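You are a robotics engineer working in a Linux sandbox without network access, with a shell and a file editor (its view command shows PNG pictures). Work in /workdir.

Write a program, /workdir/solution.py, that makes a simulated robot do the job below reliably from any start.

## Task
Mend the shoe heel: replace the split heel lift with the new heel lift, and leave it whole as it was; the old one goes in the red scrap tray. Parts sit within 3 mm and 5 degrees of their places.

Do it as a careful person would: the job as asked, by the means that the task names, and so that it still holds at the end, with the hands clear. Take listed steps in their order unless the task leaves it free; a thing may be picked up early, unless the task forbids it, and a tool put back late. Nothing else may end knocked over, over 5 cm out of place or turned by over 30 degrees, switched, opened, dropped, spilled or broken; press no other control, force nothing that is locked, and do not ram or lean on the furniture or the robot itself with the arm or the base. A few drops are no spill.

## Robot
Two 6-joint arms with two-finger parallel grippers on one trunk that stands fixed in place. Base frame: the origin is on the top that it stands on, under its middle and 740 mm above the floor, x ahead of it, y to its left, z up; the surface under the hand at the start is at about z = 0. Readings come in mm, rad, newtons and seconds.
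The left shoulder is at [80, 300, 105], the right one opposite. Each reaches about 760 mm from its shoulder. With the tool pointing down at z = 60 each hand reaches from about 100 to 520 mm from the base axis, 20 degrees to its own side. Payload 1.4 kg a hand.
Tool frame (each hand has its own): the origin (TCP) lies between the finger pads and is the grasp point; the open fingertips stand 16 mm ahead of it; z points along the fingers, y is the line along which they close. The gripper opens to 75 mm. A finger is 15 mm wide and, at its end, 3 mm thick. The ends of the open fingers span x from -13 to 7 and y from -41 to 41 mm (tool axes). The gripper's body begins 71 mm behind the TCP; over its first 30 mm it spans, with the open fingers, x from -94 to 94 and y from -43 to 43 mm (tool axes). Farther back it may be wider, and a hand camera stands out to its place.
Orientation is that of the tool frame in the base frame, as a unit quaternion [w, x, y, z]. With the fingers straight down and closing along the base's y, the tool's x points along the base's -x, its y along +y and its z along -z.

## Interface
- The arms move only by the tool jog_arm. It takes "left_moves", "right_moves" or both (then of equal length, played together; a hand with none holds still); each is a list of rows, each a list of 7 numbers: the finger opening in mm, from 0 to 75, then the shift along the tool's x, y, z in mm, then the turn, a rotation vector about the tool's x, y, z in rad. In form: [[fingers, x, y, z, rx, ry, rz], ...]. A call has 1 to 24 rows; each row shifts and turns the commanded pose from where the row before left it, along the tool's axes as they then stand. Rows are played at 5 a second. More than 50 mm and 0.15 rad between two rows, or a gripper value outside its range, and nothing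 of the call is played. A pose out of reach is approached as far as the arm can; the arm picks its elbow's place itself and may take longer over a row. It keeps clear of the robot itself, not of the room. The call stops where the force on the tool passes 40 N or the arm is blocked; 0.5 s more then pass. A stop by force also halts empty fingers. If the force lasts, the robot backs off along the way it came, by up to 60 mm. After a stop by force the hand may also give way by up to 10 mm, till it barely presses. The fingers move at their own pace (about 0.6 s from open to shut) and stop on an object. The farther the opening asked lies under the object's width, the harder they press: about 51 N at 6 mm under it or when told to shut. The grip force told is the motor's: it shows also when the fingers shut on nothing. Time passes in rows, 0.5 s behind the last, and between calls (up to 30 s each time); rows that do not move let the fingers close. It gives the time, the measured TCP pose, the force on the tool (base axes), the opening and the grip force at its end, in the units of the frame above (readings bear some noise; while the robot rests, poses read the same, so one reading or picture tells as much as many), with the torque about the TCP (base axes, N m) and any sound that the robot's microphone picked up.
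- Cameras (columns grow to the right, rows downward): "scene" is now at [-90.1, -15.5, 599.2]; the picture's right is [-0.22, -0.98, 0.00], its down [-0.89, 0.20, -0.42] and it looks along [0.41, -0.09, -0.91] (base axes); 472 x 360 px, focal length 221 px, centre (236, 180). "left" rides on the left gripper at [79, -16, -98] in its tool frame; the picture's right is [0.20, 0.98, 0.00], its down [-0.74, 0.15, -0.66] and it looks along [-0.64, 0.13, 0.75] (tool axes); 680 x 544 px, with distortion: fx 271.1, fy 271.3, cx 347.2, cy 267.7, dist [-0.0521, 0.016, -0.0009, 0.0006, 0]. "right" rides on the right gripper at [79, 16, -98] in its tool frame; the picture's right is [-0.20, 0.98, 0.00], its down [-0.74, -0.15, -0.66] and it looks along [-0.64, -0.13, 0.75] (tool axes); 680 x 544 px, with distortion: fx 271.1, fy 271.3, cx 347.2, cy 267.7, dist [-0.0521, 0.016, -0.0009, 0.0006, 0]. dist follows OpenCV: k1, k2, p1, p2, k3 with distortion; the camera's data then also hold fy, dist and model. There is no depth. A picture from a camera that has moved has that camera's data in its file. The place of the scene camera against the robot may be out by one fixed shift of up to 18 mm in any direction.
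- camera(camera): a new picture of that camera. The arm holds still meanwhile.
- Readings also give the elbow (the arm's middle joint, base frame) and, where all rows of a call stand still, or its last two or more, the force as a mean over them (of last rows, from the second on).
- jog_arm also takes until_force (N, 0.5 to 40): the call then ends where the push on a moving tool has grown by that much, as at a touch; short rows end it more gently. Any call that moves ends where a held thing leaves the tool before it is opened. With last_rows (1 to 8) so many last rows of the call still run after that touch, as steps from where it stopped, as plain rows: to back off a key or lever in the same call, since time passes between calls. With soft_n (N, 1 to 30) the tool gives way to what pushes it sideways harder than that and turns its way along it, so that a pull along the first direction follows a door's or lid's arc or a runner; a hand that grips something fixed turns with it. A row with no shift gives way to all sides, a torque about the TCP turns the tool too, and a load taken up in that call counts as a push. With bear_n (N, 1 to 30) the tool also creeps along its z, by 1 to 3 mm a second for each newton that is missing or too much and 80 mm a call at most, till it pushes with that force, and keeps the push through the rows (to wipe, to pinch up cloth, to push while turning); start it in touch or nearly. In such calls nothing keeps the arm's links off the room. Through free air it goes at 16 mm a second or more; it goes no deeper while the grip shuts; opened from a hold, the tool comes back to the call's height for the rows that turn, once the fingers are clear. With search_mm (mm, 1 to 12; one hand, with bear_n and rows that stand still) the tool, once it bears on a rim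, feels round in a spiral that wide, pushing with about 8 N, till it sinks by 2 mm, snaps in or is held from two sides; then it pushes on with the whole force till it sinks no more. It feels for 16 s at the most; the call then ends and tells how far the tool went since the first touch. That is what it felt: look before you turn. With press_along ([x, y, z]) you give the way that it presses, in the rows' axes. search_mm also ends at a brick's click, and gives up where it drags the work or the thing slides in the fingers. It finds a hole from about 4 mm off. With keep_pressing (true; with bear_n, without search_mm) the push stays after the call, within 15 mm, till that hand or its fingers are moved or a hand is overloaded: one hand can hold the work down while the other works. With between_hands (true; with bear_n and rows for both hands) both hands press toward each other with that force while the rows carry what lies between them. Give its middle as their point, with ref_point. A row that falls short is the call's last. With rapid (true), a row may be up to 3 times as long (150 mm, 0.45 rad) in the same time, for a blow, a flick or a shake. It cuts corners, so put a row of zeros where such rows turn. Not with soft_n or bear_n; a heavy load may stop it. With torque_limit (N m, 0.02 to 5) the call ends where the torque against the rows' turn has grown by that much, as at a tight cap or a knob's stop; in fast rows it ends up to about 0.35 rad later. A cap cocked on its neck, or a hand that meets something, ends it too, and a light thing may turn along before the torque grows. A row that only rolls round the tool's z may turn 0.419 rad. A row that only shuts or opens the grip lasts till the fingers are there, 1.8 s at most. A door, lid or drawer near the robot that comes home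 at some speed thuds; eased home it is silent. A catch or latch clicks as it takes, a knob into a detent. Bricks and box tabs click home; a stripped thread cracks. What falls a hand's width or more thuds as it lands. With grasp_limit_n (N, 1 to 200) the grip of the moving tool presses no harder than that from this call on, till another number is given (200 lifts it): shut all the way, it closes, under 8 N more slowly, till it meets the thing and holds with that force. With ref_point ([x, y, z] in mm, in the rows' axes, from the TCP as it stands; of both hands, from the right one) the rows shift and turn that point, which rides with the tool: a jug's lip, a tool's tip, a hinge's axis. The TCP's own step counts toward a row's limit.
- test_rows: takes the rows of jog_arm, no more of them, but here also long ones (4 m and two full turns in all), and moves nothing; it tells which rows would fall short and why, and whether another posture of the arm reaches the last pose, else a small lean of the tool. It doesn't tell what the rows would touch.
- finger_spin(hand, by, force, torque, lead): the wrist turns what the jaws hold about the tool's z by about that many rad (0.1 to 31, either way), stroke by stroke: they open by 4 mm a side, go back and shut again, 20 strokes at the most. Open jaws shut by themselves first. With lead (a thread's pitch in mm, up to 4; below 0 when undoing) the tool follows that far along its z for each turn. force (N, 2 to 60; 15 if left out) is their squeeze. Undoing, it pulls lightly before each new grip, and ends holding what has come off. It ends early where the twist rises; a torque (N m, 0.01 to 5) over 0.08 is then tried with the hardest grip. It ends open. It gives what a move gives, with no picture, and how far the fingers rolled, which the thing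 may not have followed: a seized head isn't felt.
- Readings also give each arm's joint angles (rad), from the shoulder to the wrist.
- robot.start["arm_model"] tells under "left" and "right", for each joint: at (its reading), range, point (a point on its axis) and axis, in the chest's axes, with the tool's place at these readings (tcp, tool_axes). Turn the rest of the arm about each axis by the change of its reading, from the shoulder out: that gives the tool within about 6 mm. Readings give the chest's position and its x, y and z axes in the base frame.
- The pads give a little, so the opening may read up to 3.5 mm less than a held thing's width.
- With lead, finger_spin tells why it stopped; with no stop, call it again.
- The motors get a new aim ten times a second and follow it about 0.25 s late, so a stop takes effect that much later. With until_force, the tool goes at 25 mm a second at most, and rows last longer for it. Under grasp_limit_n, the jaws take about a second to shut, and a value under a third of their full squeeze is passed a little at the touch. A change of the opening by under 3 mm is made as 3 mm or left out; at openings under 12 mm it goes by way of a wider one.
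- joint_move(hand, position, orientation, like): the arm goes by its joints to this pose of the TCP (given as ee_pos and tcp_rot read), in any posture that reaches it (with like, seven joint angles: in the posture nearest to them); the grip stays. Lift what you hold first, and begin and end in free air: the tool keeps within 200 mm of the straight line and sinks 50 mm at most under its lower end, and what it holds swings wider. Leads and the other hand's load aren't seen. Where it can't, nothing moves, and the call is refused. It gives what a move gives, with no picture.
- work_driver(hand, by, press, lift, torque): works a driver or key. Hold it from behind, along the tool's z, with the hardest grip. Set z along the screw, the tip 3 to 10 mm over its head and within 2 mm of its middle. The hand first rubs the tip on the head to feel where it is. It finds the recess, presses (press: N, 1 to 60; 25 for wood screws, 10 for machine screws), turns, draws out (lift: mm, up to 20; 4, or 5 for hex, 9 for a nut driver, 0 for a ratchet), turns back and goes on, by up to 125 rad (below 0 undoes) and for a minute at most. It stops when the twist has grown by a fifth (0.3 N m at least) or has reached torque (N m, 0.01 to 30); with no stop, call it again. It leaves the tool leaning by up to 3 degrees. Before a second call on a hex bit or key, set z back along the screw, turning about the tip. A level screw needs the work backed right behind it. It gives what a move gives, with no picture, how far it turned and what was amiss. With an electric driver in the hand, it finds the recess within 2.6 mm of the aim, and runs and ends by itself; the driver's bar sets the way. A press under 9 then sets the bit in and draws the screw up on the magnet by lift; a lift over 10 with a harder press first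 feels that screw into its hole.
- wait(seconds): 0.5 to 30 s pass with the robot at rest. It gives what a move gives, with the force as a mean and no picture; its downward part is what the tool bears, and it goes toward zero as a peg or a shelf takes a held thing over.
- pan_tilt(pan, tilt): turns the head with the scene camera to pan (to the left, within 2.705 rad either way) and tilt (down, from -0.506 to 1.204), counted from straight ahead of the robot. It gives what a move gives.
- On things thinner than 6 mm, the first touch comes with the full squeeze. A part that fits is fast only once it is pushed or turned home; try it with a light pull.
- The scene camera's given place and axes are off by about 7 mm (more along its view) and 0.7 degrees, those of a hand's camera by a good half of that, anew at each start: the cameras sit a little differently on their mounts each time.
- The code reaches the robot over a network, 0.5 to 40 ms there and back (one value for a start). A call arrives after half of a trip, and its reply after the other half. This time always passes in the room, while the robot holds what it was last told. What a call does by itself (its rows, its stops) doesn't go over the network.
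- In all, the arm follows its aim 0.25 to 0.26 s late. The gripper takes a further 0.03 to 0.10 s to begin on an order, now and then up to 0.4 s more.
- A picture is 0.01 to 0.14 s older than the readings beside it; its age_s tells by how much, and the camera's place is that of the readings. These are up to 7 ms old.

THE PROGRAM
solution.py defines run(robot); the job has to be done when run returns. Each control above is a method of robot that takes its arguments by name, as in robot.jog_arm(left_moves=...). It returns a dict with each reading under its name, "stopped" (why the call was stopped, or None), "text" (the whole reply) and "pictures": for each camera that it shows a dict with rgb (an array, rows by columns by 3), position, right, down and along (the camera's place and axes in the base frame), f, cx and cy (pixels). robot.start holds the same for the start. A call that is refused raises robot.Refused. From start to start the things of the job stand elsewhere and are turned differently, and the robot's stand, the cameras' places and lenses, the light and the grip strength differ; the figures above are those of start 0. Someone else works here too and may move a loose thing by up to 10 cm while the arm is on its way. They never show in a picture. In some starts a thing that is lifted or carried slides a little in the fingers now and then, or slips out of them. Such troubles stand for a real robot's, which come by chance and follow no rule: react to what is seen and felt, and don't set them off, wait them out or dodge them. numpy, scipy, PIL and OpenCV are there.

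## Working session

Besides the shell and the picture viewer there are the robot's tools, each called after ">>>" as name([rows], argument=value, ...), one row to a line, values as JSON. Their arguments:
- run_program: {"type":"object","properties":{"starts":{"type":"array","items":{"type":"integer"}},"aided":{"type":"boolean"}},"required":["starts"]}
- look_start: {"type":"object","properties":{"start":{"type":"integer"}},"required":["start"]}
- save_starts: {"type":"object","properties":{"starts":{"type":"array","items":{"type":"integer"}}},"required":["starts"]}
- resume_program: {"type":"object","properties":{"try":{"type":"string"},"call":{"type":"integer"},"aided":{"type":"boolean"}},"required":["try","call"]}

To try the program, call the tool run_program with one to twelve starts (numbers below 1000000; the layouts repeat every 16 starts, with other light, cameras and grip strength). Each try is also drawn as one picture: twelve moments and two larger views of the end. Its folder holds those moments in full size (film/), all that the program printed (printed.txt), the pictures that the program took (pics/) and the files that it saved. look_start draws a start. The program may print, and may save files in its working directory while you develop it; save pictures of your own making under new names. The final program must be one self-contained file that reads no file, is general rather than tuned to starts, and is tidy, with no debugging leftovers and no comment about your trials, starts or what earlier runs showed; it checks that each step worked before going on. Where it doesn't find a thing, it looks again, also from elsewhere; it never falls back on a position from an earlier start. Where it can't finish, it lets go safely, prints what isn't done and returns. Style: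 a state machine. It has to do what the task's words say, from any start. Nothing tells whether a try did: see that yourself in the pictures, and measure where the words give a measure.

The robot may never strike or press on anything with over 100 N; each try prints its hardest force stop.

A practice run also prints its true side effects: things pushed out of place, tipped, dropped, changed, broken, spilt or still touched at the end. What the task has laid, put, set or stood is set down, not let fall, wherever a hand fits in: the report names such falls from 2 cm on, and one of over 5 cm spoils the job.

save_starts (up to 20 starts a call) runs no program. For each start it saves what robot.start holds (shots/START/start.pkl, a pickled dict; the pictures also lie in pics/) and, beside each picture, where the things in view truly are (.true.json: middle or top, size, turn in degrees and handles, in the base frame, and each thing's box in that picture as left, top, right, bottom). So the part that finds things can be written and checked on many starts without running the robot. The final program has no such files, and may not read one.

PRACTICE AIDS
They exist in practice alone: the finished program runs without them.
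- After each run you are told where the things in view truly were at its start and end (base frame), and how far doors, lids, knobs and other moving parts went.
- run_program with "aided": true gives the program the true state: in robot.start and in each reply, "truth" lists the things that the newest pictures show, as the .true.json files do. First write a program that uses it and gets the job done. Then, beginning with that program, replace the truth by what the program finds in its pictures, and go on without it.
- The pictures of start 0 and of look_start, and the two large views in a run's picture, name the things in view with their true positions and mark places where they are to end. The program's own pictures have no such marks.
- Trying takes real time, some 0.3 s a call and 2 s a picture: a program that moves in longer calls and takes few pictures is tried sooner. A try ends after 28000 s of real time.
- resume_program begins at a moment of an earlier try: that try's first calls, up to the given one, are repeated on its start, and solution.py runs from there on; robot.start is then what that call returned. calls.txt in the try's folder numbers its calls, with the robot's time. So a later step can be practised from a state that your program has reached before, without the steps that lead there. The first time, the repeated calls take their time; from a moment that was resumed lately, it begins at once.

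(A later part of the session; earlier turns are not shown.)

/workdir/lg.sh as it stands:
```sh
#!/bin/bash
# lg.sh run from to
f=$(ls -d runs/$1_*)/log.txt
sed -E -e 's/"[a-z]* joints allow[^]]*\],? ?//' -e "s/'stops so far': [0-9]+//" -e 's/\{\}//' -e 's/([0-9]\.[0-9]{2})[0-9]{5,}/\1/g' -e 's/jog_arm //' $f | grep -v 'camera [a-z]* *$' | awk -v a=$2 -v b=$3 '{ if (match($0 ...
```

>>> run_program(starts=[0,1,5,9], aided=true)

```text
start 0: the program ran to its end; ended at 334 s after 237 calls; force stops 1, the hardest at 59 N; side effects: none; picture: runs/017_start0/film.png
truly, at the start (base frame, mm): new heel lift middle [407.0, 247.0, 6.0], turned 49.0 degrees; sound heel lift middle [250.0, 71.0, 120.0], turned -90.0 degrees; rubber heel tip middle [250.0, 70.0, 132.0], turned -90.0 degrees; split heel lift middle [250.0, 71.0, 108.0], turned -90.0 degrees; red scrap tray top [320.0, -300.0, 4.0], turned -90.0 degrees; red scrap tray middle [320.0, -300.0, 15.0], turned -90.0 degrees; narrow heel lift middle [312.0, 350.0, 22.0], turned 0.0 degrees; lift board middle [310.0, 300.0, 8.0], turned -90.0 degrees; leaflet middle [608.0, 265.0, 133.0], turned -88.0 degrees; mended loafer middle [578.0, -387.0, 44.0], turned -82.0 degrees; mended loafer middle [682.0, -373.0, 44.0], turned -82.0 degrees
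truly, at the end (base frame, mm): new heel lift middle [250.0, 71.0, 108.0], turned -89.0 degrees; sound heel lift middle [250.0, 70.0, 120.0], turned -89.0 degrees; rubber heel tip middle [250.0, 70.0, 133.0], turned -88.0 degrees; split heel lift middle [320.0, -304.0, 10.0], turned 178.0 degrees; red scrap tray top [320.0, -300.0, 4.0], turned -90.0 degrees; narrow heel lift middle [311.0, 350.0, 22.0], turned 0.0 degrees
put_on: the sound heel lift slipped out of the fingers
put_on: the left hand stopped: stopped in row 11 (left hand): the force on the tool passed its limit at 59 N (the readings are from after the stop); the commanded pose is now the measured one
The heel is mended and the split lift lies in the tray.
survey:rubber#0 take_off:rubber#10 park:rubber#26 take_off:sound#35 park:sound#47 take_off:split#56 scrap:split#73 pick_up:new#88 put_on:new#100 pick_up:sound#120 put_on:sound#132! recover:sound#133 search:sound#136 pick_up:sound#144 put_on:sound#155! recover:sound#174 put_on:sound#176 pick_up:rubber#198 put_on:rubber#210 pick_up:rubber#234 press_home:#236 finish:#236

start 1: the program ran to its end; ended at 166 s after 94 calls; force stops 0; side effects: heel tip is still touched; picture: runs/017_start1/film.png
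truly, at the start (base frame, mm): new heel lift middle [216.0, 308.0, 6.0], turned 168.0 degrees; sound heel lift middle [250.0, 171.0, 120.0], turned -90.0 degrees; rubber heel tip middle [250.0, 170.0, 132.0], turned -90.0 degrees; split heel lift middle [250.0, 171.0, 108.0], turned -90.0 degrees; red scrap tray top [320.0, -200.0, 4.0], turned -90.0 degrees; red scrap tray middle [320.0, -200.0, 15.0], turned -90.0 degrees; mended loafer middle [578.0, -287.0, 44.0], turned -82.0 degrees; lift board middle [310.0, 400.0, 8.0], turned -90.0 degrees; narrow heel lift middle [312.0, 450.0, 22.0], turned 0.0 degrees; leaflet middle [520.0, 474.0, 133.0], turned -99.0 degrees; mended loafer middle [682.0, -273.0, 44.0], turned -82.0 degrees
truly, at the end (base frame, mm): new heel lift middle [216.0, 308.0, 6.0], turned 168.0 degrees; sound heel lift middle [250.0, 171.0, 120.0], turned -90.0 degrees; rubber heel tip middle [292.0, 161.0, 172.0], turned -31.0 degrees; split heel lift middle [250.0, 171.0, 108.0], turned -90.0 degrees; red scrap tray top [320.0, -200.0, 4.0], turned -90.0 degrees; lift board middle [310.0, 400.0, 8.0], turned -90.0 degrees; narrow heel lift middle [312.0, 450.0, 22.0], turned 0.0 degrees; leaflet middle [520.0, 474.0, 133.0], turned -99.0 degrees; red scrap tray middle [320.0, -200.0, 15.0], turned -90.0 degrees
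park: there is no room to set the rubber heel tip down
park: there is no room to set the rubber heel tip down
park: there is no room to set the rubber heel tip down
park: there is no room to set the rubber heel tip down
park: there is no room to set the rubber heel tip down
park: there is no room to set the rubber heel tip down
Not done.
survey:rubber#0 take_off:rubber#10 park:rubber#24! recover:rubber#34 park:rubber#36! recover:rubber#46 park:rubber#48! recover:rubber#58 park:rubber#60! recover:rubber#70 park:rubber#72! recover:rubber#82 park:rubber#84!

start 5: the program ran to its end; ended at 303 s after 217 calls; force stops 0; side effects: none; picture: runs/017_start5/film.png
truly, at the start (base frame, mm): new heel lift middle [246.0, 182.0, 16.0], turned 16.0 degrees; sound heel lift middle [150.0, 21.0, 120.0], turned -90.0 degrees; rubber heel tip middle [150.0, 20.0, 132.0], turned -90.0 degrees; split heel lift middle [150.0, 21.0, 108.0], turned -90.0 degrees; red scrap tray top [220.0, -350.0, 4.0], turned -90.0 degrees; narrow heel lift middle [196.0, 294.0, 22.0], turned 6.0 degrees; lift board middle [199.0, 245.0, 8.0], turned -84.0 degrees; leaflet middle [475.0, 347.0, 133.0], turned -96.0 degrees; mended loafer middle [478.0, -437.0, 44.0], turned -82.0 degrees; red scrap tray middle [220.0, -350.0, 15.0], turned -90.0 degrees; mended loafer middle [582.0, -423.0, 44.0], turned -82.0 degrees
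truly, at the end (base frame, mm): new heel lift middle [150.0, 21.0, 108.0], turned -90.0 degrees; sound heel lift middle [149.0, 20.0, 120.0], turned -90.0 degrees; rubber heel tip middle [150.0, 20.0, 132.0], turned -90.0 degrees; split heel lift middle [216.0, -353.0, 10.0], turned -157.0 degrees; red scrap tray top [220.0, -350.0, 4.0], turned -90.0 degrees; red scrap tray middle [220.0, -350.0, 15.0], turned -90.0 degrees; narrow heel lift middle [196.0, 294.0, 22.0], turned 6.0 degrees; lift board middle [199.0, 245.0, 8.0], turned -84.0 degrees
put_on: the new heel lift missed the pins
put_on: the new heel lift missed the pins
put_on: the new heel lift missed the pins
The heel is mended and the split lift lies in the tray.
survey:rubber#0 take_off:rubber#10 park:rubber#22 take_off:sound#32 park:sound#44 take_off:split#54 scrap:split#69 pick_up:new#84 put_on:new#96! recover:new#105 put_on:new#107! recover:new#120 put_on:new#122! recover:new#129 put_on:new#131 pick_up:sound#146 put_on:sound#158 pick_up:rubber#179 put_on:rubber#191 press_home:#215 finish:#215

start 9: the program ran to its end; ended at 934 s after 782 calls; force stops 0; side effects: none; picture: runs/017_start9/film.png
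truly, at the start (base frame, mm): new heel lift middle [215.0, 220.0, 6.0], turned -91.0 degrees; sound heel lift middle [250.0, 21.0, 120.0], turned -90.0 degrees; rubber heel tip middle [250.0, 20.0, 132.0], turned -90.0 degrees; split heel lift middle [250.0, 21.0, 108.0], turned -90.0 degrees; red scrap tray top [320.0, -350.0, 4.0], turned -90.0 degrees; narrow heel lift middle [312.0, 300.0, 22.0], turned 0.0 degrees; lift board middle [310.0, 250.0, 8.0], turned -90.0 degrees; red scrap tray middle [320.0, -350.0, 15.0], turned -90.0 degrees; leaflet middle [635.0, 338.0, 133.0], turned -87.0 degrees; mended loafer middle [578.0, -437.0, 44.0], turned -82.0 degrees; mended loafer middle [682.0, -423.0, 44.0], turned -82.0 degrees
truly, at the end (base frame, mm): new heel lift middle [250.0, 21.0, 108.0], turned -90.0 degrees; sound heel lift middle [250.0, 20.0, 120.0], turned -89.0 degrees; rubber heel tip middle [181.0, 559.0, 6.0], turned 66.0 degrees; split heel lift middle [322.0, -354.0, 10.0], turned 168.0 degrees; red scrap tray top [320.0, -350.0, 4.0], turned -90.0 degrees; narrow heel lift middle [312.0, 300.0, 22.0], turned 0.0 degrees; lift board middle [310.0, 250.0, 8.0], turned -90.0 degrees; red scrap tray middle [320.0, -350.0, 15.0], turned -90.0 degrees
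park: the rubber heel tip slipped out of the fingers
park: the rubber heel tip slipped out of the fingers
park: the rubber heel tip slipped out of the fingers
Not done.
survey:rubber#0 take_off:rubber#10 park:rubber#26 take_off:sound#35 park:sound#47 take_off:split#56 scrap:split#73 pick_up:new#85 put_on:new#97 pick_up:sound#116 put_on:sound#128 pick_up:rubber#155 park:rubber#167 pick_up:rubber#176 park:rubber#187 pick_up:rubber#196 park:rubber#207! recover:rubber#208 search:rubber#211 pick_up:rubber#220 park:rubber#231 pick_up:rubber#240 park:rubber#251 pick_up:rubber#261 park:rubber#272 pick_up:rubber#282 park:rubber#293 pick_up:rubber#303 park:rubber#314 pick_up:rubber#324 park:rubber#335 pick_up:rubber#344 park:rubber#355 pick_up:rubber#364 park:rubber#375 pick_up:rubber#385 park:rubber#396 pick_up:rubber#406 park:rubber#417! recover:rubber#420 search:rubber#423 pick_up:rubber#432 park:rubber#443 pick_up:rubber#452 park:rubber#463 pick_up:rubber#472 park:rubber#483 pick_up:rubber#492 park:rubber#503 pick_up:rubber#513 park:rubber#524 pick_up:rubber#534 park:rubber#545 pick_up:rubber#554 park:rubber#565 pick_up:rubber#574 park:rubber#585 pick_up:rubber#594 park:rubber#605 pick_up:rubber#615 park:rubber#626 pick_up:rubber#636 park:rubber#647 pick_up:rubber#656 park:rubber#667 pick_up:rubber#676 park:rubber#687 pick_up:rubber#696 park:rubber#707 pick_up:rubber#717 park:rubber#728 pick_up:rubber#738 park:rubber#749 pick_up:rubber#758 park:rubber#769! recover:rubber#770 search:rubber#773
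```

```bash
cd /workdir; sed -i 's|f=$(ls -d runs/$1_\*)/log.txt|f=runs/$1/log.txt|' lg.sh; ./lg.sh 017_start0 128 237 | grep -v "stand False"
```

```text
   #128 184.4 left 4 [280.0, 560.6, 19.2] F [0.05, -0.24, 2.08] T [-0.13, 0.01, 0.03] g 74.9 0.0 
      approach err [-3.  -1.  -0.7]
      part sound heel lift 0.92/84 (array([273.8, 562.8,  -0.5]), 50, 2, [-0.50, 0.17, 0.03])
   #130 185.8 left 3 [281.0, 561.8, 19.2] F [0.51, -0.02, 3.96] T [-0.16, 0.11, 0.06] g 55.0 51.2 
   #131 187.5 left 6 [282.4, 561.8, 59.1] F [0.07, -0.3, -1.73] T [0.0, 0.01, 0.04] g 55.0 50.7 
      held sound heel lift 0.91/83 tips [ 3.4 -0.5  4.5] rot [ -0.7 -14.5  -0.7] tint [-0.57, 0.15, 0.00]
== put_on sound heel lift t=187.5 #132
   #133 191.9 left 23 [307.9, 118.2, 181.0] F [0.9, 0.2, -2.2] T [0.0, -0.03, 0.06] g 0.0 38.6 {'stopped': 'stopped in row 19 (left hand): the held thing left the tool; the commanded pose is now the m
   !! Trouble('the sound heel lift slipped out of the fingers') 
== recover sound heel lift t=191.9 #133
   #134 192.7 joint_move left 0 [308.0, 118.7, 180.9] F [0.7, -0.6, 0.2] T [-0.04, -0.02, 0.0] g 0.0 38.8 
   #135 194.2 left 3 [307.8, 118.5, 180.9] F [0.39, -0.32, -0.06] T [0.04, 0.05, -0.01] g 74.9 0.0 
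   #136 195.5 left 4 [308.1, 118.6, 195.4] F [-2.17, 1.39, -2.38] T [-0.04, -0.06, 0.06] g 74.9 0.2 
== search sound heel lift t=195.5 #136
   #137 200.9 left 24 [-10.7, 577.3, 185.4] F [-1.2, 2.0, 2.5] T [-0.02, -0.08, -0.02] g 74.9 0.0 
   #138 201.8 left 2 [-10.7, 577.4, 185.3] F [-0.23, 2.36, 1.77] T [-0.04, -0.05, -0.04] g 74.9 0.1 
   #143 210.5 left 22 [360.4, 175.5, 83.7] F [0.18, -0.55, 0.98] T [-0.02, 0.07, 0.04] g 74.9 0.1 
    inspect sound heel lift [356.2 177.1   1. ] True 0.93/82 0.49/59 0.34/85 0.46/58 [345.7 169.6  -4.2]
== pick_up sound heel lift t=210.5 #144
   #145 211.9 left 3 [354.1, 175.8, 79.7] F [2.84, -0.62, 1.21] T [-0.01, 0.08, 0.03] g 74.9 0.1 
    inspect sound heel lift [345.7 169.6  -4.2] True 0.94/82 0.53/66 0.35/81 [346.4 169.2  -2.8]
    grips left [(21.0, 0, 15), (20.5, 0, 20), (20.5, 0, 10), (20.0, 0, 25)]
    grips right []
   #147 215.0 left 10 [347.9, 163.9, 57.2] F [0.28, 0.07, 1.14] T [0.06, 0.07, 0.05] g 74.9 0.1 
      stand True 0.96/64 [248.9  73.2 101.9] -91.3 off [ 0.  -0.1 -0.3  0.6  1.4 -0. ] 
      part sound heel lift 0.96/83 (array([348.5, 164.1,  -1.2]), -48, 0, [-0.72, 0.23, 0.10])
   #149 216.4 left 4 [350.2, 159.2, 36.0] F [-0.26, 0.26, 1.28] T [0.04, 0.06, 0.04] g 74.9 0.1 
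      part sound heel lift 0.98/82 (array([347.2, 163.7,  -0.9]), -49, 0, [-0.88, 0.25, 0.14])
   #151 217.9 left 4 [348.5, 157.9, 19.0] F [0.0, -0.28, 1.3] T [0.07, 0.08, 0.05] g 74.9 0.0 
      approach err [ 0.8 -0.6  0.8]
      part sound heel lift 0.98/83 (array([348.7, 164.7,  -0.4]), -48, 0, [-1.00, 0.27, 0.17])
   #153 219.4 left 3 [348.6, 157.5, 18.8] F [0.34, -0.64, 4.09] T [0.18, 0.13, 0.0] g 55.0 51.2 
   #154 221.1 left 6 [349.5, 157.2, 60.5] F [0.24, -0.15, -1.53] T [0.03, -0.03, -0.02] g 55.0 50.9 
      held sound heel lift 0.92/82 tips [ 6.3 -0.5  6.2] rot [ -0.5 -14.3  -0.3] tint [-1.25, 0.30, 0.23]
== put_on sound heel lift t=221.1 #155
   #156 225.0 left 16 [247.1, 66.0, 191.4] F [1.99, -2.03, 1.24] T [0.01, 0.0, 0.03] g 55.0 50.9 
      held sound heel lift 0.91/83 tips [ 6.3 -0.5  6.2] rot [ -0.2 -14.3  -0.2] tint [-1.28, 0.23, 0.12]
      stand True 0.98/130 [252.1  75.8 102.2] -91.0 off [ 0.   0.   0.   0.8  2.  -0. ] held@stand [ 0.4 -1.9 67. ] [-0.2  1.  -0. ]
      held sound heel lift 0.91/83 tips [ 6.2 -0.6  6.3] rot [ -0.1 -14.3  -0.1] tint [-1.27, 0.23, 0.12]
      stand True 0.98/130 [252.4  75.8 102. ] -91.0 off [ 0.   0.   0.1  0.8  2.1 -0.1] held@stand [ 0.5 -2.  66.9] [-0.2  1.  -0.2]
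   #159 227.0 left 6 [248.8, 64.8, 159.4] F [1.64, -2.58, 1.14] T [0.1, 0.02, 0.02] g 55.0 51.2 
      approach err [-0.5 -2.2  1.2]
      held sound heel lift 0.89/82 tips [ 6.  -0.6  6.4] rot [ -0.3 -14.1  -0.4] tint [-1.30, 0.23, 0.11]
      stand True 0.97/111 [253.   75.7 102. ] -90.5 off [ 0.   0.1  0.1  0.8  2.  -0. ] held@stand [ 2.2 -1.5 34.5] [ 0.3 -0.3 -0.5]
   #161 228.8 left 6 [249.2, 65.1, 159.1] F [1.53, -2.42, 0.87] T [0.07, 0.01, 0.05] g 55.0 51.1 
      approach err [-1.  -1.4 -0.1]
      held sound heel lift 0.89/83 tips [ 6.3 -0.5  6.1] rot [  0.1 -14.3  -0. ] tint [-1.32, 0.23, 0.11]
      stand True 0.97/111 [253.3  76.1 102. ] -90.5 off [ 0.   0.   0.1  0.8  2.  -0. ] held@stand [ 1.5 -1.4 34.5] [-0.3 -0.  -0.7]
   #163 230.5 left 5 [250.8, 66.9, 158.9] F [1.31, -2.55, 1.25] T [0.05, -0.01, 0.03] g 55.0 50.7 
      approach err [ 0.1 -0.3  0.6]
      held sound heel lift 0.88/83 tips [ 6.2 -0.6  6.2] rot [ -0.2 -14.2  -0.2] tint [-1.32, 0.23, 0.11]
      stand True 0.98/111 [253.   75.4 102. ] -90.6 off [ 0.   0.1  0.2  0.8  1.9 -0. ] held@stand [-0.2  0.4 34.2] [ 0.1 -0.1  0.3]
   #165 232.3 left 6 [249.5, 67.9, 153.3] F [0.96, -1.07, 5.35] T [0.1, -0.01, 0.03] g 55.0 51.0 
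      push (14, 4) 8.0 lag [ -3.  -8.  27. -37.  -1.  -0.]
      held sound heel lift 0.88/83 tips [ 6.1 -0.5  6.3] rot [ -0.3 -14.1  -0.4] tint [-1.29, 0.23, 0.11]
      stand True 0.98/108 [252.2  74.5 102. ] -90.6 off [ 0.   0.   0.1  0.7  1.8 -0. ] held@stand [-1.4 -0.5 28.8] [ 0.7 -1.   0.5]
   #167 234.4 left 7 [248.1, 67.8, 152.8] F [-0.86, 0.94, 17.6] T [0.29, 0.09, 0.01] g 55.0 51.0 
      push (np.float64(24.75),) 24.4 lag [ -4.  43.  60. -58.   0.  -0.]
      held sound heel lift 0.88/83 tips [ 6.1 -0.6  6.3] rot [ -0.2 -14.2  -0.3] tint [-1.25, 0.20, 0.05]
      stand True 0.97/111 [251.6  73.3 101.9] -90.7 off [ 0.  -0.  -0.   0.8  1.7 -0. ] held@stand [-1.2 -0.3 29. ] [ 2.6 -3.4  0.4]
   #169 236.1 left 5 [247.9, 68.1, 154.1] F [0.94, -0.92, 5.79] T [0.11, 0.01, -0.01] g 55.0 50.8 
   #170 237.8 left 6 [248.1, 68.2, 152.9] F [-1.08, 1.0, 15.84] T [0.25, 0.04, 0.01] g 55.0 51.0 
   #171 239.7 left 7 [248.0, 68.4, 152.7] F [-1.78, 1.84, 19.17] T [0.3, 0.04, 0.02] g 55.0 50.8 
   #172 241.9 left 8 [248.0, 68.4, 152.5] F [-2.89, 2.72, 22.63] T [0.32, 0.04, 0.0] g 55.0 50.9 
   #173 244.6 left 11 [247.6, 68.4, 148.6] F [-3.28, 3.83, 24.74] T [0.38, 0.06, 0.01] g 55.0 50.9 
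   #174 247.4 left 11 [249.4, 64.1, 135.9] F [-3.4, 3.18, 24.57] T [0.04, 0.15, -0.01] g 55.0 51.2 {'stopped': 'stopped in row 11 (left hand): the force on the tool passed its limit at 59 N (the readi
   !! Trouble('the left hand stopped: stopped in row 11 (left hand): the force on the tool passed its limit at 59 N (the readings are from after the stop); the commanded pose is now the measured one')
== recover sound heel lift t=247.4 #174
   #175 248.2 joint_move left 0 [249.6, 64.1, 136.3] F [0.7, 0.7, 1.4] T [0.01, 0.07, -0.02] g 55.0 51.5 {'stops so far': '1, the hardest at 59 N'}
   #176 249.9 left 6 [249.0, 65.7, 180.5] F [-1.26, 1.87, -2.46] T [0.02, -0.02, 0.0] g 55.0 50.7 {'stops so far': '1, the hardest at 59 N'}
== put_on sound heel lift t=249.9 #176
   #177 251.5 left 5 [249.1, 65.9, 194.1] F [-1.24, 2.5, -2.44] T [-0.06, -0.02, -0.03] g 55.0 51.1 {'stops so far': '1, the hardest at 59 N'}
      held sound heel lift 0.93/84 tips [ 6.  -0.6  5.5] rot [  0.2 -19.8  -0.3] tint [-1.36, 0.23, 0.12]
      stand True 0.98/134 [252.5  73.2 102.1] -91.0 off [ 0.   0.   0.   0.5  1.6 -0. ] held@stand [-0.  -0.8 71.1] [-0.8  5.7  0.8]
      held sound heel lift 0.93/84 tips [ 6.3 -0.5  5.3] rot [  0.2 -19.9  -0.3] tint [-1.36, 0.23, 0.11]
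      stand True 0.98/134 [252.5  73.2 102. ] -91.0 off [ 0.   0.   0.   0.6  1.7 -0. ] held@stand [-0.4 -0.9 71.4] [-0.8  5.9  0.9]
   #180 253.3 left 5 [249.1, 67.3, 158.4] F [1.12, -1.88, 0.92] T [0.08, 0.02, 0.04] g 55.0 51.2 {'stops so far': '1, the hardest at 59 N'}
      approach err [-0.9 -0.2  1.6]
      held sound heel lift 0.90/84 tips [ 7.1 -0.4  4.6] rot [  0.4 -21.1  -0.5] tint [-1.25, 0.20, 0.03]
      stand True 0.95/111 [252.3  72.4 102. ] -90.7 off [ 0.   0.   0.1  0.6  1.6 -0. ] held@stand [-1.7 -1.4 36. ] [-0.4  1.3 -0.4]
   #182 254.9 left 5 [249.9, 66.0, 156.3] F [1.55, -2.17, 1.24] T [0.09, 0.01, 0.04] g 55.0 51.7 {'stops so far': '1, the hardest at 59 N'}
      approach err [-0.3  0.3 -0.6]
      held sound heel lift 0.90/84 tips [ 7.2 -0.4  4.5] rot [  0.4 -21.1  -0.3] tint [-1.22, 0.18, 0.01]
      stand True 0.93/110 [252.7  72.2 102. ] -90.6 off [ 0.   0.   0.   0.6  1.5 -0. ] held@stand [-0.3 -0.7 33.9] [-0.1 -0.  -0.5]
   #184 256.8 left 6 [250.5, 64.9, 140.6] F [1.08, -1.16, 1.39] T [0.05, 0.02, -0.03] g 55.0 50.1 {'stops so far': '1, the hardest at 59 N'}
      push (14, 4) -1.6 lag [ -2.  -9.  15. -18.  -1.   1.]
      held sound heel lift 0.87/84 tips [ 7.2 -0.4  4.6] rot [  0.4 -21.   -0.5] tint [-1.23, 0.18, 0.03]
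      stand True 0.92/104 [253.1  71.4 102. ] -90.6 off [ 0.   0.   0.   0.5  1.5 -0. ] held@stand [ 0.6  0.1 18.2] [-0.1 -0.2 -0.3]
   #186 258.5 left 5 [250.4, 64.8, 134.2] F [0.8, -0.79, 8.82] T [0.28, 0.16, 0.0] g 55.0 50.9 {'stops so far': '1, the hardest at 59 N'}
      push (np.float64(14.21),) 7.9 lag [ -3.   5.  38. -46.  -0.   1.]
      held sound heel lift 0.84/84 0.68/78 0.73/82 0.85/83 0.58/84 0.62/84 tips [ 8.9 -0.1  3.5] rot [  1.3 -21.6   0.6] tint [-1.26, 0.18, 0.02]
      stand True 0.91/85 [253.1  70.8 102. ] -90.6 off [ 0.   0.   0.   0.4  1.5 -0. ] held@stand [-1.2 -0.1 13.3] [-0.2 -0.1 -1.5]
   #188 260.1 left 4 [250.3, 64.9, 134.5] F [1.12, -0.62, 9.18] T [0.26, 0.12, 0.01] g 55.0 51.3 {'stops so far': '1, the hardest at 59 N'}
   #189 261.7 left 5 [249.9, 64.6, 134.2] F [0.3, 1.37, 15.92] T [0.48, 0.3, 0.0] g 55.0 51.8 {'stops so far': '1, the hardest at 59 N'}
   #190 263.6 left 7 [249.9, 64.5, 134.0] F [-0.31, 1.71, 19.94] T [0.49, 0.41, -0.03] g 55.0 50.9 {'stops so far': '1, the hardest at 59 N'}
   #191 265.7 left 8 [250.1, 64.6, 133.8] F [-1.08, 3.09, 23.46] T [0.58, 0.56, -0.04] g 55.0 50.7 {'stops so far': '1, the hardest at 59 N'}
   #192 268.3 left 10 [249.4, 65.0, 130.2] F [-1.23, 4.44, 25.51] T [0.54, 0.63, -0.14] g 55.0 51.3 {'stops so far': '1, the hardest at 59 N'}
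   #193 271.1 left 11 [249.2, 65.3, 128.8] F [-2.62, 5.6, 29.74] T [0.58, 0.75, -0.12] g 55.0 51.1 {'stops so far': '1, the hardest at 59 N'}
      held sound heel lift 0.84/83 0.72/79 0.81/84 0.84/83 0.86/83 0.59/84 tips [10.6  0.1  2.9] rot [  2.  -23.3   1.1] tint [-1.12, 0.15, -0.00]
      stand True 0.88/82 [254.4  67.8 101.7] -90.8 off [ 0.  -0.4 -0.8  0.3  1.4 -0. ] held@stand [-2.4  0.1 14.9] [ 2.  -2.2 -1.2]
   #195 272.8 left 4 [249.7, 64.6, 135.4] F [-0.96, 1.67, 4.36] T [-0.01, 0.11, -0.03] g 55.0 50.9 {'stops so far': '1, the hardest at 59 N'}
   #196 274.1 left 3 [251.3, 63.8, 136.6] F [-0.45, 0.67, 0.44] T [-0.02, 0.0, -0.04] g 74.9 0.0 {'stops so far': '1, the hardest at 59 N'}
   #197 275.7 left 5 [252.4, 63.6, 172.4] F [-1.75, 1.6, -1.85] T [-0.02, -0.04, -0.01] g 74.9 0.1 {'stops so far': '1, the hardest at 59 N'}
      stand True 0.92/133 [253.8  71.6 102.5] -90.6 off [ 0.   0.   0.   0.4  1.6 -0.1] 
      part sound heel lift 0.94/84 (array([254. ,  71.6, 114.5]), -90, 0, [-0.81, 0.18, 0.01])
== pick_up rubber heel tip t=275.7 #198
   #199 281.3 left 24 [171.0, 566.6, 187.5] F [1.5, 1.9, 1.9] T [-0.07, 0.0, -0.05] g 74.9 0.0 {'stops so far': '1, the hardest at 59 N'}
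   #200 283.2 left 7 [169.8, 567.8, 84.4] F [-0.13, 0.08, 1.04] T [-0.05, -0.02, -0.03] g 74.9 0.1 {'stops so far': '1, the hardest at 59 N'}
    inspect rubber heel tip [178.6 560.2   1.4] True 0.98/67 [178.8 556.7  -0.5]
    grips left [(21.0, 0, 15), (20.5, 0, 20), (20.0, 0, 25), (19.5, 0, 30)]
    grips right []
   #202 285.8 left 8 [183.9, 559.1, 62.6] F [-0.53, 0.48, 1.38] T [-0.02, 0.03, -0.04] g 74.9 0.0 {'stops so far': '1, the hardest at 59 N'}
      part rubber heel tip 0.98/67 (array([179.9, 558.1,   0.4]), 64, 2, [-0.86, -0.20, -0.28])
   #204 287.2 left 4 [186.3, 557.7, 39.5] F [-0.87, 0.44, 0.98] T [-0.1, -0.02, -0.04] g 74.9 0.1 {'stops so far': '1, the hardest at 59 N'}
      part rubber heel tip 0.98/68 (array([180.2, 557.7,   0.5]), 65, 3, [-0.93, -0.20, -0.27])
   #206 288.8 left 5 [186.3, 557.7, 20.9] F [0.45, -0.04, 1.75] T [-0.03, 0.07, 0.02] g 74.9 0.1 {'stops so far': '1, the hardest at 59 N'}
      approach err [-0.7 -0.4 -0.8]
      part rubber heel tip 0.97/67 (array([179.2, 557.9,   0.8]), 65, 2, [-1.07, -0.18, -0.25])
   #208 290.2 left 3 [186.3, 557.7, 20.6] F [0.14, -0.83, 2.84] T [-0.01, -0.06, 0.02] g 50.9 50.3 {'stops so far': '1, the hardest at 59 N'}
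   #209 292.0 left 6 [187.2, 557.2, 60.6] F [0.87, 0.33, -1.53] T [0.07, 0.02, 0.03] g 50.9 49.9 {'stops so far': '1, the hardest at 59 N'}
      held rubber heel tip 0.90/67 tips [ 1.3 -0.8  7.8] rot [  1.1 -13.1   0.7] tint [-1.13, -0.18, -0.25]
== put_on rubber heel tip t=292.0 #210
   #211 297.4 left 24 [250.5, 68.1, 194.3] F [-1.4, 2.2, -3.1] T [0.0, -0.02, 0.02] g 50.9 50.2 {'stops so far': '1, the hardest at 59 N'}
   #212 298.1 left 1 [250.5, 68.1, 194.4] F [-1.67, 2.02, -2.67] T [-0.05, -0.04, 0.03] g 50.9 50.1 {'stops so far': '1, the hardest at 59 N'}
      held rubber heel tip 0.91/67 tips [ 0.5 -1.1  8.7] rot [  0.7 -12.8   0.4] tint [-1.96, -0.17, -0.27]
      stand True 0.97/139 [255.1  71.7 102.1] -91.1 off [ 0.   0.   0.   0.1  2.  -0.1] held@stand [ 2.5  1.3 67.7] [ 0.5 -0.1  0.9]
      held rubber heel tip 0.91/67 tips [ 0.5 -1.1  8.7] rot [  0.7 -12.8   0.4] tint [-1.94, -0.15, -0.25]
      stand True 0.97/139 [254.9  72.  102. ] -91.1 off [ 0.   0.   0.1  0.1  2.  -0.1] held@stand [ 2.6  1.5 67.6] [ 0.6 -0.   0.9]
   #215 300.1 left 6 [249.7, 69.6, 160.7] F [1.13, -2.53, 1.11] T [0.11, -0.04, 0.02] g 52.8 50.8 {'stops so far': '1, the hardest at 59 N'}
      approach err [-0.2 -1.2 -0.2]
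      held rubber heel tip 0.89/67 tips [ 3.4 -0.5  6. ] rot [  0.2 -14.3  -0.3] tint [-1.86, -0.17, -0.25]
      stand True 0.98/125 [254.2  72.9 102. ] -90.8 off [ 0.   0.1  0.1  0.2  1.9 -0.1] held@stand [-1.4 -0.9 36.3] [0.  1.6 0.3]
   #217 301.8 left 5 [250.8, 68.2, 157.8] F [1.59, -2.38, 1.21] T [0.05, -0.02, 0.02] g 53.1 51.5 {'stops so far': '1, the hardest at 59 N'}
      approach err [-0.2 -0.4 -0.4]
      held rubber heel tip 0.87/67 tips [ 3.7 -0.4  5.7] rot [  0.1 -14.5  -0.5] tint [-1.88, -0.18, -0.28]
      stand True 0.97/124 [253.8  72.9 102. ] -90.8 off [ 0.   0.1  0.1  0.3  1.8 -0.1] held@stand [-0.  -0.1 33.6] [0.3 0.3 0.1]
   #219 303.6 left 6 [249.4, 69.1, 151.6] F [0.91, -1.48, 5.21] T [0.03, 0.03, 0.01] g 53.1 50.5 {'stops so far': '1, the hardest at 59 N'}
      push (14, 4) 7.4 lag [ -3. -12.  28. -36.  -1.   1.]
      held rubber heel tip 0.85/68 tips [ 4.1 -0.3  5.5] rot [ -0.4 -14.3  -0.9] tint [-1.87, -0.18, -0.28]
      stand True 0.98/113 [253.6  72.2 101.9] -90.7 off [ 0.   0.   0.   0.3  1.7 -0.1] held@stand [-1.4 -0.9 28. ] [ 1.2 -0.6  0.6]
   #221 305.3 left 5 [249.0, 69.2, 151.1] F [-0.14, -0.52, 10.75] T [0.18, 0.06, 0.0] g 53.1 50.9 {'stops so far': '1, the hardest at 59 N'}
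      push (np.float64(12.00),) 12.3 lag [ -2.  18.  37. -37.   1.   1.]
      held rubber heel tip 0.85/67 tips [ 4.4 -0.3  5.2] rot [ -0.3 -14.5  -0.9] tint [-1.87, -0.18, -0.28]
      stand True 0.98/109 [253.5  72.  102. ] -90.6 off [ 0.   0.   0.   0.4  1.7 -0.1] held@stand [-1.6 -0.9 28.4] [ 2.1 -1.7  0.6]
   #223 306.7 left 4 [249.0, 69.5, 151.8] F [0.86, -1.4, 5.22] T [0.1, 0.02, 0.0] g 53.1 51.6 {'stops so far': '1, the hardest at 59 N'}
   #224 308.4 left 6 [248.5, 69.2, 151.0] F [-0.62, 0.82, 14.49] T [0.17, 0.04, -0.02] g 53.1 51.1 {'stops so far': '1, the hardest at 59 N'}
   #225 310.4 left 7 [248.7, 69.4, 150.8] F [-1.77, 1.01, 18.58] T [0.25, 0.07, 0.02] g 53.1 51.1 {'stops so far': '1, the hardest at 59 N'}
   #226 312.5 left 8 [248.8, 69.1, 150.5] F [-3.17, 2.24, 21.64] T [0.34, 0.06, 0.04] g 53.1 51.0 {'stops so far': '1, the hardest at 59 N'}
   #227 314.9 left 9 [249.7, 67.1, 145.6] F [-1.56, 1.57, 23.84] T [0.37, 0.49, -0.05] g 53.1 51.0 {'stops so far': '1, the hardest at 59 N'}
   #228 317.6 left 11 [249.1, 67.4, 141.9] F [-2.09, 2.93, 25.32] T [0.38, 0.56, -0.09] g 53.1 51.0 {'stops so far': '1, the hardest at 59 N'}
   #229 320.5 left 12 [249.0, 67.3, 141.4] F [-2.38, 3.88, 29.47] T [0.38, 0.7, -0.1] g 53.1 50.8 {'stops so far': '1, the hardest at 59 N'}
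      held rubber heel tip 0.80/67 0.87/57 0.89/66 0.82/67 0.81/68 0.64/68 tips [ 8.2 -0.5  5.8] rot [-1.1 -6.1 -1.6] tint [-1.79, -0.18, -0.28]
      stand True 0.98/109 [254.4  69.6 101.6] -90.7 off [ 0.  -0.3 -0.7  0.5  1.5 -0. ] held@stand [-0.5  1.3 22.4] [  6.3 -14.9   1.2]
   #231 322.2 left 4 [250.0, 67.1, 147.8] F [-0.52, 0.8, 7.18] T [0.05, 0.16, -0.01] g 53.1 50.6 {'stops so far': '1, the hardest at 59 N'}
   #232 324.3 left 3 [251.4, 66.6, 149.3] F [0.08, 0.27, 1.36] T [0.0, -0.02, -0.03] g 74.9 0.1 {'stops so far': '1, the hardest at 59 N'}
   #233 326.0 left 6 [252.7, 66.0, 183.6] F [-1.21, 2.0, -1.9] T [-0.04, -0.07, -0.03] g 74.9 0.0 {'stops so far': '1, the hardest at 59 N'}
      stand True 0.96/163 [253.7  72.1 102.5] -90.7 off [ 0.   0.   0.   0.3  1.6 -0.1] 
      part rubber heel tip 0.90/66 (array([253.9,  73.1, 124.3]), -88, 12, [-1.45, -0.20, -0.30])
== pick_up rubber heel tip t=326.0 #234
   #235 328.5 left 9 [248.9, 94.2, 208.9] F [-0.17, -0.39, -1.94] T [-0.03, 0.0, -0.02] g 74.9 0.1 {'stops so far': '1, the hardest at 59 N'}
      stand True 0.86/165 [254.9  73.  102. ] -90.4 off [ 0.   0.   0.  -0.   1.3 -0. ] 
    inspect rubber heel tip [253.9  73.1 124.3] True 0.98/74 0.78/77 0.67/35 0.52/72 
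== press_home  t=328.5 #236
== finish  t=328.5 #236
   #237 333.9 left 23 [-14.0, 570.4, 185.9] F [-0.19, -0.27, 0.74] T [0.02, 0.03, 0.01] g 74.9 0.0 {'stops so far': '1, the hardest at 59 N'}
```

```bash
cd /workdir; sed -i "s/'stops so far': \[0-9\]+\/\/\"/'stops so far': [^}]+\/\/\"/" lg.sh; ./lg.sh 017_start5 96 217 | grep -v "stand False" | grep -v "      held " | sed -E 's/off \[[^]]*\]//; s/ T \[[^]]*\]//'
```

```text
== put_on new heel lift t=147.8 #96
   #97 152.9 left 22 [135.3, -7.8, 202.3] F [-0.83, 2.7, -2.44] g 57.0 58.1 
      stand True 0.90/128 0.90/128 0.50/129 [128.7  16.5 102. ] -88.9  held@stand [-1.3  1.9 70.4] [0.1 0.6 0.7]
      stand True 0.90/129 [128.5  16.3 102. ] -88.8  held@stand [-1.2  2.  70.3] [0.1 0.5 0.7]
   #100 155.2 left 6 [134.3, -9.8, 166.3] F [0.13, -2.73, 1.46] g 57.0 57.8 
      approach err [ 0.8  0.  -0.1]
      stand True 0.89/94 0.89/97 0.53/111 [126.5  27.  101.9] -88.3  held@stand [ 3.6  1.  33.9] [-0.9  2.4 -0.6]
   #102 157.1 left 5 [132.8, -4.6, 168.1] F [0.53, -2.18, 0.95] g 57.0 58.3 
      approach err [0.2 0.1 0.2]
      stand True 0.88/95 0.49/108 0.88/96 [126.6  28.3 101.9] -88.3  held@stand [-0.1 -0.2 34.7] [-0.1  0.3  0. ]
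   #104 159.2 left 6 [132.0, -3.3, 163.5] F [-0.01, -1.16, 6.15] g 57.0 57.9 
      push (14, 4) 8.9 lag [  1.  -2.  30. -34.  -5.  -1.]
      stand True 0.88/93 [126.2  29.5 101.9] -88.2  held@stand [-0.4 -0.2 30.2] [ 0.2 -0.8 -0.1]
   !! Trouble('the new heel lift missed the pins') 
== recover new heel lift t=159.2 #105
   #106 160.1 joint_move left 0 [131.5, -3.5, 163.9] F [0.4, -1.3, 0.6] g 57.0 57.9 
   #107 161.9 left 6 [130.9, -2.0, 204.6] F [0.01, 2.56, -2.23] g 57.0 58.1 
== put_on new heel lift t=161.9 #107
   #108 163.0 left 3 [131.9, -2.3, 203.8] F [-0.51, 2.5, -2.7] g 57.0 58.0 
      stand True 0.90/132 [129.3  17.  102.4] -88.7  held@stand [-5.  -1.7 70.7] [ 0.7 -1.9  0.2]
      stand True 0.90/132 [129.4  16.3 102.1] -88.7  held@stand [-4.9 -1.6 70.7] [ 0.8 -2.   0.2]
   #111 165.1 left 6 [132.5, -9.2, 165.2] F [0.46, -2.71, 1.34] g 57.0 58.2 
      approach err [-2.1 -0.1 -0.6]
      stand True 0.88/97 0.88/97 0.48/106 [126.4  27.3 102. ] -88.4  held@stand [ 3.2 -0.8 33. ] [-0.8  2.3 -0.4]
   #113 167.0 left 5 [131.1, -5.1, 169.3] F [0.49, -1.91, 1.26] g 57.0 58.4 
      approach err [-1.7 -0.6  1.5]
      stand True 0.88/100 0.51/108 0.88/99 [126.7  28.  101.9] -88.3  held@stand [ 0.6 -2.1 35.8] [-0.1 -0.2 -0.1]
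   #115 168.9 left 5 [132.0, -4.2, 166.2] F [0.19, -2.59, 1.28] g 57.0 57.5 
      approach err [-1.   0.3 -1. ]
      stand True 0.89/94 0.41/121 0.35/111 [126.4  28.9 102. ] -88.3  held@stand [-0.1 -1.  32.8] [-0.   0.2 -0.3]
   #117 171.0 left 6 [132.3, -3.8, 167.2] F [0.37, -2.43, 1.51] g 57.0 57.9 
      approach err [-0.6  0.8 -0.4]
      stand True 0.88/94 0.49/106 0.37/109 [126.7  29.2 102. ] -88.3  held@stand [-0.6 -0.7 33.7] [ 0.2  0.2 -0. ]
   #119 173.1 left 6 [131.8, -2.9, 163.6] F [-0.15, -0.86, 7.05] g 57.0 58.3 
      push (14, 4) 9.6 lag [ -3.  -3.  33. -37.  -2.  -2.]
      stand True 0.88/91 [126.5  29.7 101.9] -88.2  held@stand [-0.8 -0.8 30.2] [ 0.5 -0.8 -0.1]
   !! Trouble('the new heel lift missed the pins') 
== recover new heel lift t=173.1 #120
   #121 174.0 joint_move left 0 [131.6, -3.1, 163.9] F [-0.5, 0.6, -0.9] g 57.0 58.7 
   #122 175.7 left 6 [131.7, -2.8, 204.6] F [-0.49, 2.71, -2.35] g 57.0 57.9 
== put_on new heel lift t=175.7 #122
   #123 176.9 left 3 [132.8, -2.7, 204.1] F [-1.22, 2.51, -2.5] g 57.0 58.0 
      stand True 0.90/133 0.90/133 0.53/117 [128.5  27.5 102.1] -88.2  held@stand [-0.7 -0.8 70.9] [ 0.8 -0.6  0. ]
      stand True 0.90/133 0.89/134 0.48/121 [128.7  27.6 102. ] -88.2  held@stand [-0.5 -0.9 70.9] [ 0.9 -0.6 -0. ]
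   #126 179.6 left 6 [134.2, -4.2, 166.0] F [0.49, -2.68, 1.24] g 57.0 57.7 
      approach err [ 0.1 -0.3 -0.8]
      stand True 0.88/93 0.41/112 0.88/93 [127.  29. 102.] -88.2  held@stand [-0.4  0.7 33.1] [-0.5  0.9  0.2]
   #128 181.7 left 6 [133.9, -3.6, 163.0] F [-0.23, -0.47, 9.06] g 57.0 58.1 
      push (14, 4) 9.9 lag [ -4.  14.  35. -40.  -4.  -1.]
      stand True 0.87/90 [131.5  22.1 102.2] -88.3  held@stand [-2.5 -1.  30.1] [ 0.5 -1.2  0.2]
   !! Trouble('the new heel lift missed the pins') 
== recover new heel lift t=181.7 #129
   #130 182.7 joint_move left 0 [134.2, -4.0, 163.6] F [-1.1, -0.3, -0.3] g 57.0 57.8 
   #131 184.4 left 6 [134.5, -2.9, 204.1] F [-0.88, 2.16, -2.63] g 57.0 58.0 
== put_on new heel lift t=184.4 #131
   #132 185.6 left 3 [136.2, -5.0, 203.5] F [-1.06, 2.21, -2.87] g 57.0 58.2 
      stand True 0.90/133 0.90/133 0.54/111 [130.4  17.4 102.1] -88.6  held@stand [-2.2  1.3 71. ] [ 0.  -0.9 -0. ]
      stand True 0.90/132 [130.4  17.  102. ] -88.6  held@stand [-2.5  1.3 71. ] [ 0.  -0.9 -0.1]
   #135 187.9 left 6 [135.4, -8.4, 164.9] F [0.29, -2.4, 1.04] g 57.0 57.7 
      approach err [ 0.9  0.4 -0.6]
      stand True 0.87/94 0.87/94 0.48/123 [128.6  17.3 102.1] -88.5  held@stand [-0.7  1.3 32.9] [-0.7  0.6 -0.1]
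   #137 189.8 left 5 [133.6, -9.0, 167.4] F [0.1, -2.56, 1.42] g 57.0 58.5 
      approach err [-0.1 -0.1  1. ]
      stand True 0.88/100 0.88/100 0.42/110 [128.6  17.3 102. ] -88.5  held@stand [ 0.5  0.2 34.7] [ 0.  -0.3 -0.2]
   #139 192.0 left 6 [133.4, -9.3, 153.4] F [0.67, -2.45, 1.21] g 57.0 58.2 
      push (14, 4) -0.1 lag [ -3. -26.  17. -21.  -4.  -1.]
      stand True 0.88/87 [128.   16.4 102. ] -88.6  held@stand [ 0.2  0.2 21. ] [-0.3 -0.1 -0.4]
   #141 194.4 left 8 [132.5, -8.6, 132.5] F [-0.16, -1.23, 9.04] g 57.0 57.7 
      push (np.float64(28.96),) 7.9 lag [ -3.   6.  35. -45.   1.  -2.]
      stand True 0.88/78 [130.5  24.4 101.9] -88.3  held@stand [ 2.  -1.4 -0.1] [ 0.5  1.  -0.4]
   #143 195.7 left 3 [132.5, -8.9, 132.9] F [-0.26, -0.11, 0.28] g 57.0 58.5 
   #144 197.0 left 3 [132.6, -8.9, 133.0] F [0.07, -0.3, 0.12] g 75.0 0.1 
   #145 198.6 left 5 [132.8, -8.8, 168.9] F [-0.53, 2.39, -1.69] g 75.0 0.0 
      stand True 0.89/159 0.89/158 0.40/122 [128.5  17.7 102.2] -88.5  
      part new heel lift 0.90/83 (array([128.4,  18. , 102.5]), -88, 1, [-0.43, -0.05, -0.05])
== pick_up sound heel lift t=198.6 #146
   #147 204.5 left 24 [306.5, 567.2, 199.3] F [-4.1, -1.1, -2.5] g 75.0 0.0 
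   #148 206.8 left 9 [279.5, 594.3, 97.1] F [0.04, 0.16, 1.35] g 75.0 0.0 
    inspect sound heel lift [275.7 563.6   1. ] True 0.89/82 [276.  561.4  -1.9]
    grips left [(21.0, 0, 15), (20.5, 0, 20), (20.5, 0, 10), (20.0, 0, 25)]
    grips right []
   #150 209.2 left 7 [294.7, 582.6, 66.8] F [0.09, 0.71, 0.72] g 75.0 0.0 
      part sound heel lift 0.89/83 (array([276.5, 561.7,  -1.6]), 51, 1, [-0.20, 0.17, 0.05])
   #152 210.6 left 4 [296.6, 583.1, 47.6] F [0.21, 0.21, 1.08] g 75.0 0.0 
      part sound heel lift 0.88/82 (array([275.5, 561.3,  -1. ]), 51, 1, [-0.18, 0.18, 0.09])
   #154 212.1 left 4 [297.0, 584.1, 29.9] F [0.66, 0.12, 1.06] g 75.0 0.1 
      approach err [1.5 1.7 1.1]
      part sound heel lift 0.92/83 (array([274.9, 562.4,  -0.7]), 51, 1, [-0.34, 0.17, 0.07])
   #156 213.5 left 3 [296.8, 584.1, 29.1] F [0.85, -0.43, 3.93] g 55.2 57.8 
   #157 215.2 left 6 [297.9, 583.7, 67.9] F [-0.2, -0.09, -1.81] g 55.2 57.7 
== put_on sound heel lift t=215.2 #158
   #159 220.7 left 24 [131.8, -10.8, 203.1] F [-0.1, 0.5, -1.4] g 55.2 57.9 
   #160 221.6 left 2 [131.3, -10.3, 203.2] F [0.05, -0.07, -1.97] g 55.2 58.1 
      stand True 0.92/132 [128.1  17.7 102.1] -88.7  held@stand [ 0.5 -1.2 70.1] [-0.1  0.2 -0.1]
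      stand True 0.92/132 [128.1  17.6 102. ] -88.7  held@stand [ 0.6 -1.2 70.1] [-0.1  0.2 -0.2]
   #163 223.7 left 6 [133.5, -10.3, 166.2] F [0.22, -2.63, 1.53] g 55.2 58.3 
      approach err [ 0.8 -0.1 -0.6]
      stand True 0.88/108 0.37/120 0.33/65 [128.3  18.1 102. ] -88.5  held@stand [ 0.1  0.  34.3] [-0.3  0.7 -0.1]
   #165 225.8 left 6 [133.3, -10.9, 153.3] F [0.36, -2.57, 1.19] g 55.2 58.5 
      push (14, 4) -0.1 lag [ -2. -25.  15. -15.  -1.  -1.]
      stand True 0.89/102 [127.7  17.5 102. ] -88.6  held@stand [ 0.4  0.2 21. ] [-0.3  0.5 -0. ]
   #167 227.7 left 6 [132.9, -11.0, 143.5] F [0.21, -1.53, 8.41] g 55.2 57.8 
      push (np.float64(16.96),) 7.0 lag [ -0.   2.  35. -36.   1.  -0.]
      stand True 0.89/82 [128.1  17.4 101.9] -88.5  held@stand [-1.6 -0.6 13.6] [-0.4  1.2 -0.2]
   #169 229.4 left 4 [133.1, -10.8, 143.7] F [0.04, -1.76, 9.06] g 55.2 58.5 
   #170 231.1 left 6 [132.5, -10.7, 143.4] F [0.37, -0.62, 16.31] g 55.2 57.6 
   #171 233.1 left 7 [132.7, -10.6, 143.0] F [-0.68, 0.82, 18.34] g 55.2 58.2 
   #172 235.2 left 8 [132.6, -10.5, 142.7] F [-0.18, 2.01, 22.76] g 55.2 57.9 
   #173 237.6 left 9 [132.2, -9.7, 140.6] F [0.41, 3.12, 25.19] g 55.2 57.7 
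   #174 240.3 left 11 [131.9, -9.7, 137.7] F [0.0, 4.75, 28.53] g 55.2 58.2 
      stand True 0.86/82 [129.5  14.  101.7] -88.5  held@stand [ 1.2  0.3 12. ] [ 0.8 -0.1  0.9]
   #176 242.0 left 4 [133.4, -10.9, 145.0] F [-0.53, 0.15, 3.02] g 55.2 57.6 
   #177 243.4 left 3 [133.4, -10.9, 145.0] F [-0.41, 0.25, 0.66] g 75.0 0.1 
   #178 244.9 left 5 [134.0, -10.8, 180.6] F [-0.83, 2.29, -1.69] g 75.0 0.0 
      stand True 0.91/142 [130.3  15.7 102.5] -88.4  
      part sound heel lift 0.94/83 (array([130.2,  16. , 114.8]), -88, 1, [-1.00, 0.14, -0.02])
== pick_up rubber heel tip t=244.9 #179
   #180 250.6 left 24 [176.8, 599.5, 197.3] F [-0.4, -1.7, -1.8] g 75.0 0.1 
   #181 252.7 left 8 [175.3, 598.7, 95.7] F [0.07, 0.47, 0.99] g 75.0 0.0 
    inspect rubber heel tip [181.3 570.9   0.8] True 0.98/67 [180.4 571.9  -0.9]
    grips left [(21.0, 0, 15), (20.5, 0, 20), (20.5, 0, 10), (20.0, 0, 25)]
    grips right []
   #183 255.1 left 7 [194.3, 594.8, 68.5] F [-0.12, 0.18, 1.07] g 75.0 0.1 
      part rubber heel tip 0.98/66 (array([180.4, 571.4,   0.2]), 66, 2, [-0.87, -0.20, -0.23])
   #185 256.5 left 4 [194.4, 595.5, 47.6] F [-0.23, 0.17, 0.94] g 75.0 0.1 
      part rubber heel tip 0.98/67 (array([180.8, 570.6,   0.5]), 66, 2, [-0.91, -0.18, -0.21])
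   #187 258.0 left 4 [194.3, 595.0, 29.7] F [0.01, -0.01, 1.43] g 75.0 0.1 
      approach err [-0.3  0.  -0.2]
      part rubber heel tip 0.97/67 (array([179.8, 569.8,   0.4]), 66, 1, [-0.94, -0.17, -0.18])
   #189 259.4 left 3 [193.9, 595.4, 28.9] F [0.12, -0.23, 3.18] g 50.4 57.9 
   #190 261.1 left 6 [194.4, 592.9, 67.6] F [0.2, -0.01, -1.58] g 50.4 56.9 
== put_on rubber heel tip t=261.1 #191
   #192 266.7 left 24 [132.3, -11.8, 191.3] F [0.7, -0.4, -2.6] g 50.4 57.2 
   #193 267.7 left 2 [131.8, -11.9, 191.4] F [-0.1, -0.25, -1.87] g 50.4 56.9 
      stand True 0.93/131 [127.3  16.5 102.1] -88.9  held@stand [ 5.6  1.  57.3] [-0.6  1.8  0.9]
      stand True 0.93/131 [127.3  16.6 102. ] -88.8  held@stand [ 5.6  1.  57.3] [-0.5  1.7  1. ]
   #196 269.8 left 6 [132.8, -6.3, 167.8] F [0.24, -2.81, 1.71] g 52.8 57.9 
      approach err [ 2.4 -0.7 -1.1]
      stand True 0.93/121 [129.3  15.5 102. ] -88.5  held@stand [-2.8 -0.2 35.6] [0.7 2.  0.2]
   #198 271.5 left 5 [134.2, -8.1, 166.2] F [0.32, -2.93, 1.53] g 53.1 57.8 
      approach err [ 0.1  0.1 -0.6]
      stand True 0.92/121 [129.2  16.  102. ] -88.6  held@stand [-1.2  0.5 35. ] [-0.1  1.5 -0.5]
   #200 273.4 left 6 [133.6, -6.8, 160.1] F [-0.02, -1.79, 5.49] g 53.1 57.6 
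      push (14, 4) 7.4 lag [ -1.  -8.  23. -28.  -1.  -0.]
      stand True 0.91/115 [129.2  16.3 102. ] -88.5  held@stand [-1.9  0.2 28.7] [ 0.2  0.4 -0.7]
   #202 275.0 left 5 [133.3, -6.2, 160.3] F [-0.18, -0.9, 10.26] g 53.1 58.0 
      push (np.float64(12.69),) 12.2 lag [  0.  10.  42. -39.   1.   2.]
      stand True 0.90/117 [130.3  15.6 102. ] -88.4  held@stand [-1.9  0.  28.8] [ 0.7 -1.2 -0.7]
   #204 276.5 left 4 [133.6, -6.1, 161.4] F [-0.36, -1.55, 5.98] g 53.1 57.5 
   #205 278.3 left 6 [133.0, -5.8, 160.8] F [-0.52, 0.99, 14.38] g 53.1 57.9 
   #206 280.2 left 7 [132.9, -5.6, 161.0] F [-1.23, 2.01, 18.49] g 53.1 57.7 
   #207 282.4 left 8 [132.8, -5.5, 161.2] F [-2.0, 3.31, 21.99] g 53.1 58.2 
   #208 285.1 left 11 [132.8, -5.4, 158.2] F [-2.28, 3.56, 24.46] g 53.1 58.1 
   #209 287.9 left 11 [132.5, -8.0, 151.8] F [-0.4, 4.3, 24.38] g 53.1 57.6 {'heard': 'snap'}
   #210 290.8 left 12 [131.3, -6.8, 149.5] F [0.89, 5.32, 28.24] g 53.1 58.0 
      stand True 0.89/98 [128.8  14.1 101.6] -88.6  held@stand [ 0.1  0.  24. ] [ 0.6 -0.6 -0.1]
   #212 292.3 left 4 [132.8, -8.0, 156.7] F [0.96, 0.03, 4.55] g 53.1 58.0 
   #213 293.6 left 3 [133.9, -8.5, 157.7] F [0.1, -0.38, 1.85] g 75.0 0.1 
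   #214 295.4 left 6 [134.9, -7.7, 193.1] F [-0.55, 1.95, -2.02] g 75.0 0.1 
      stand True 0.92/153 [129.8  16.3 102.5] -88.4  
      part rubber heel tip 0.95/67 (array([129.7,  16.6, 126.7]), -88, 0, [-1.53, -0.23, -0.36])
== press_home  t=295.4 #215
== finish  t=295.4 #215
   #216 301.0 left 24 [92.8, 612.5, 192.5] F [0.3, 3.8, 1.6] g 75.0 0.2 
   #217 302.5 left 5 [-20.6, 600.6, 193.1] F [-0.56, 2.14, 1.36] g 75.0 0.1 
```

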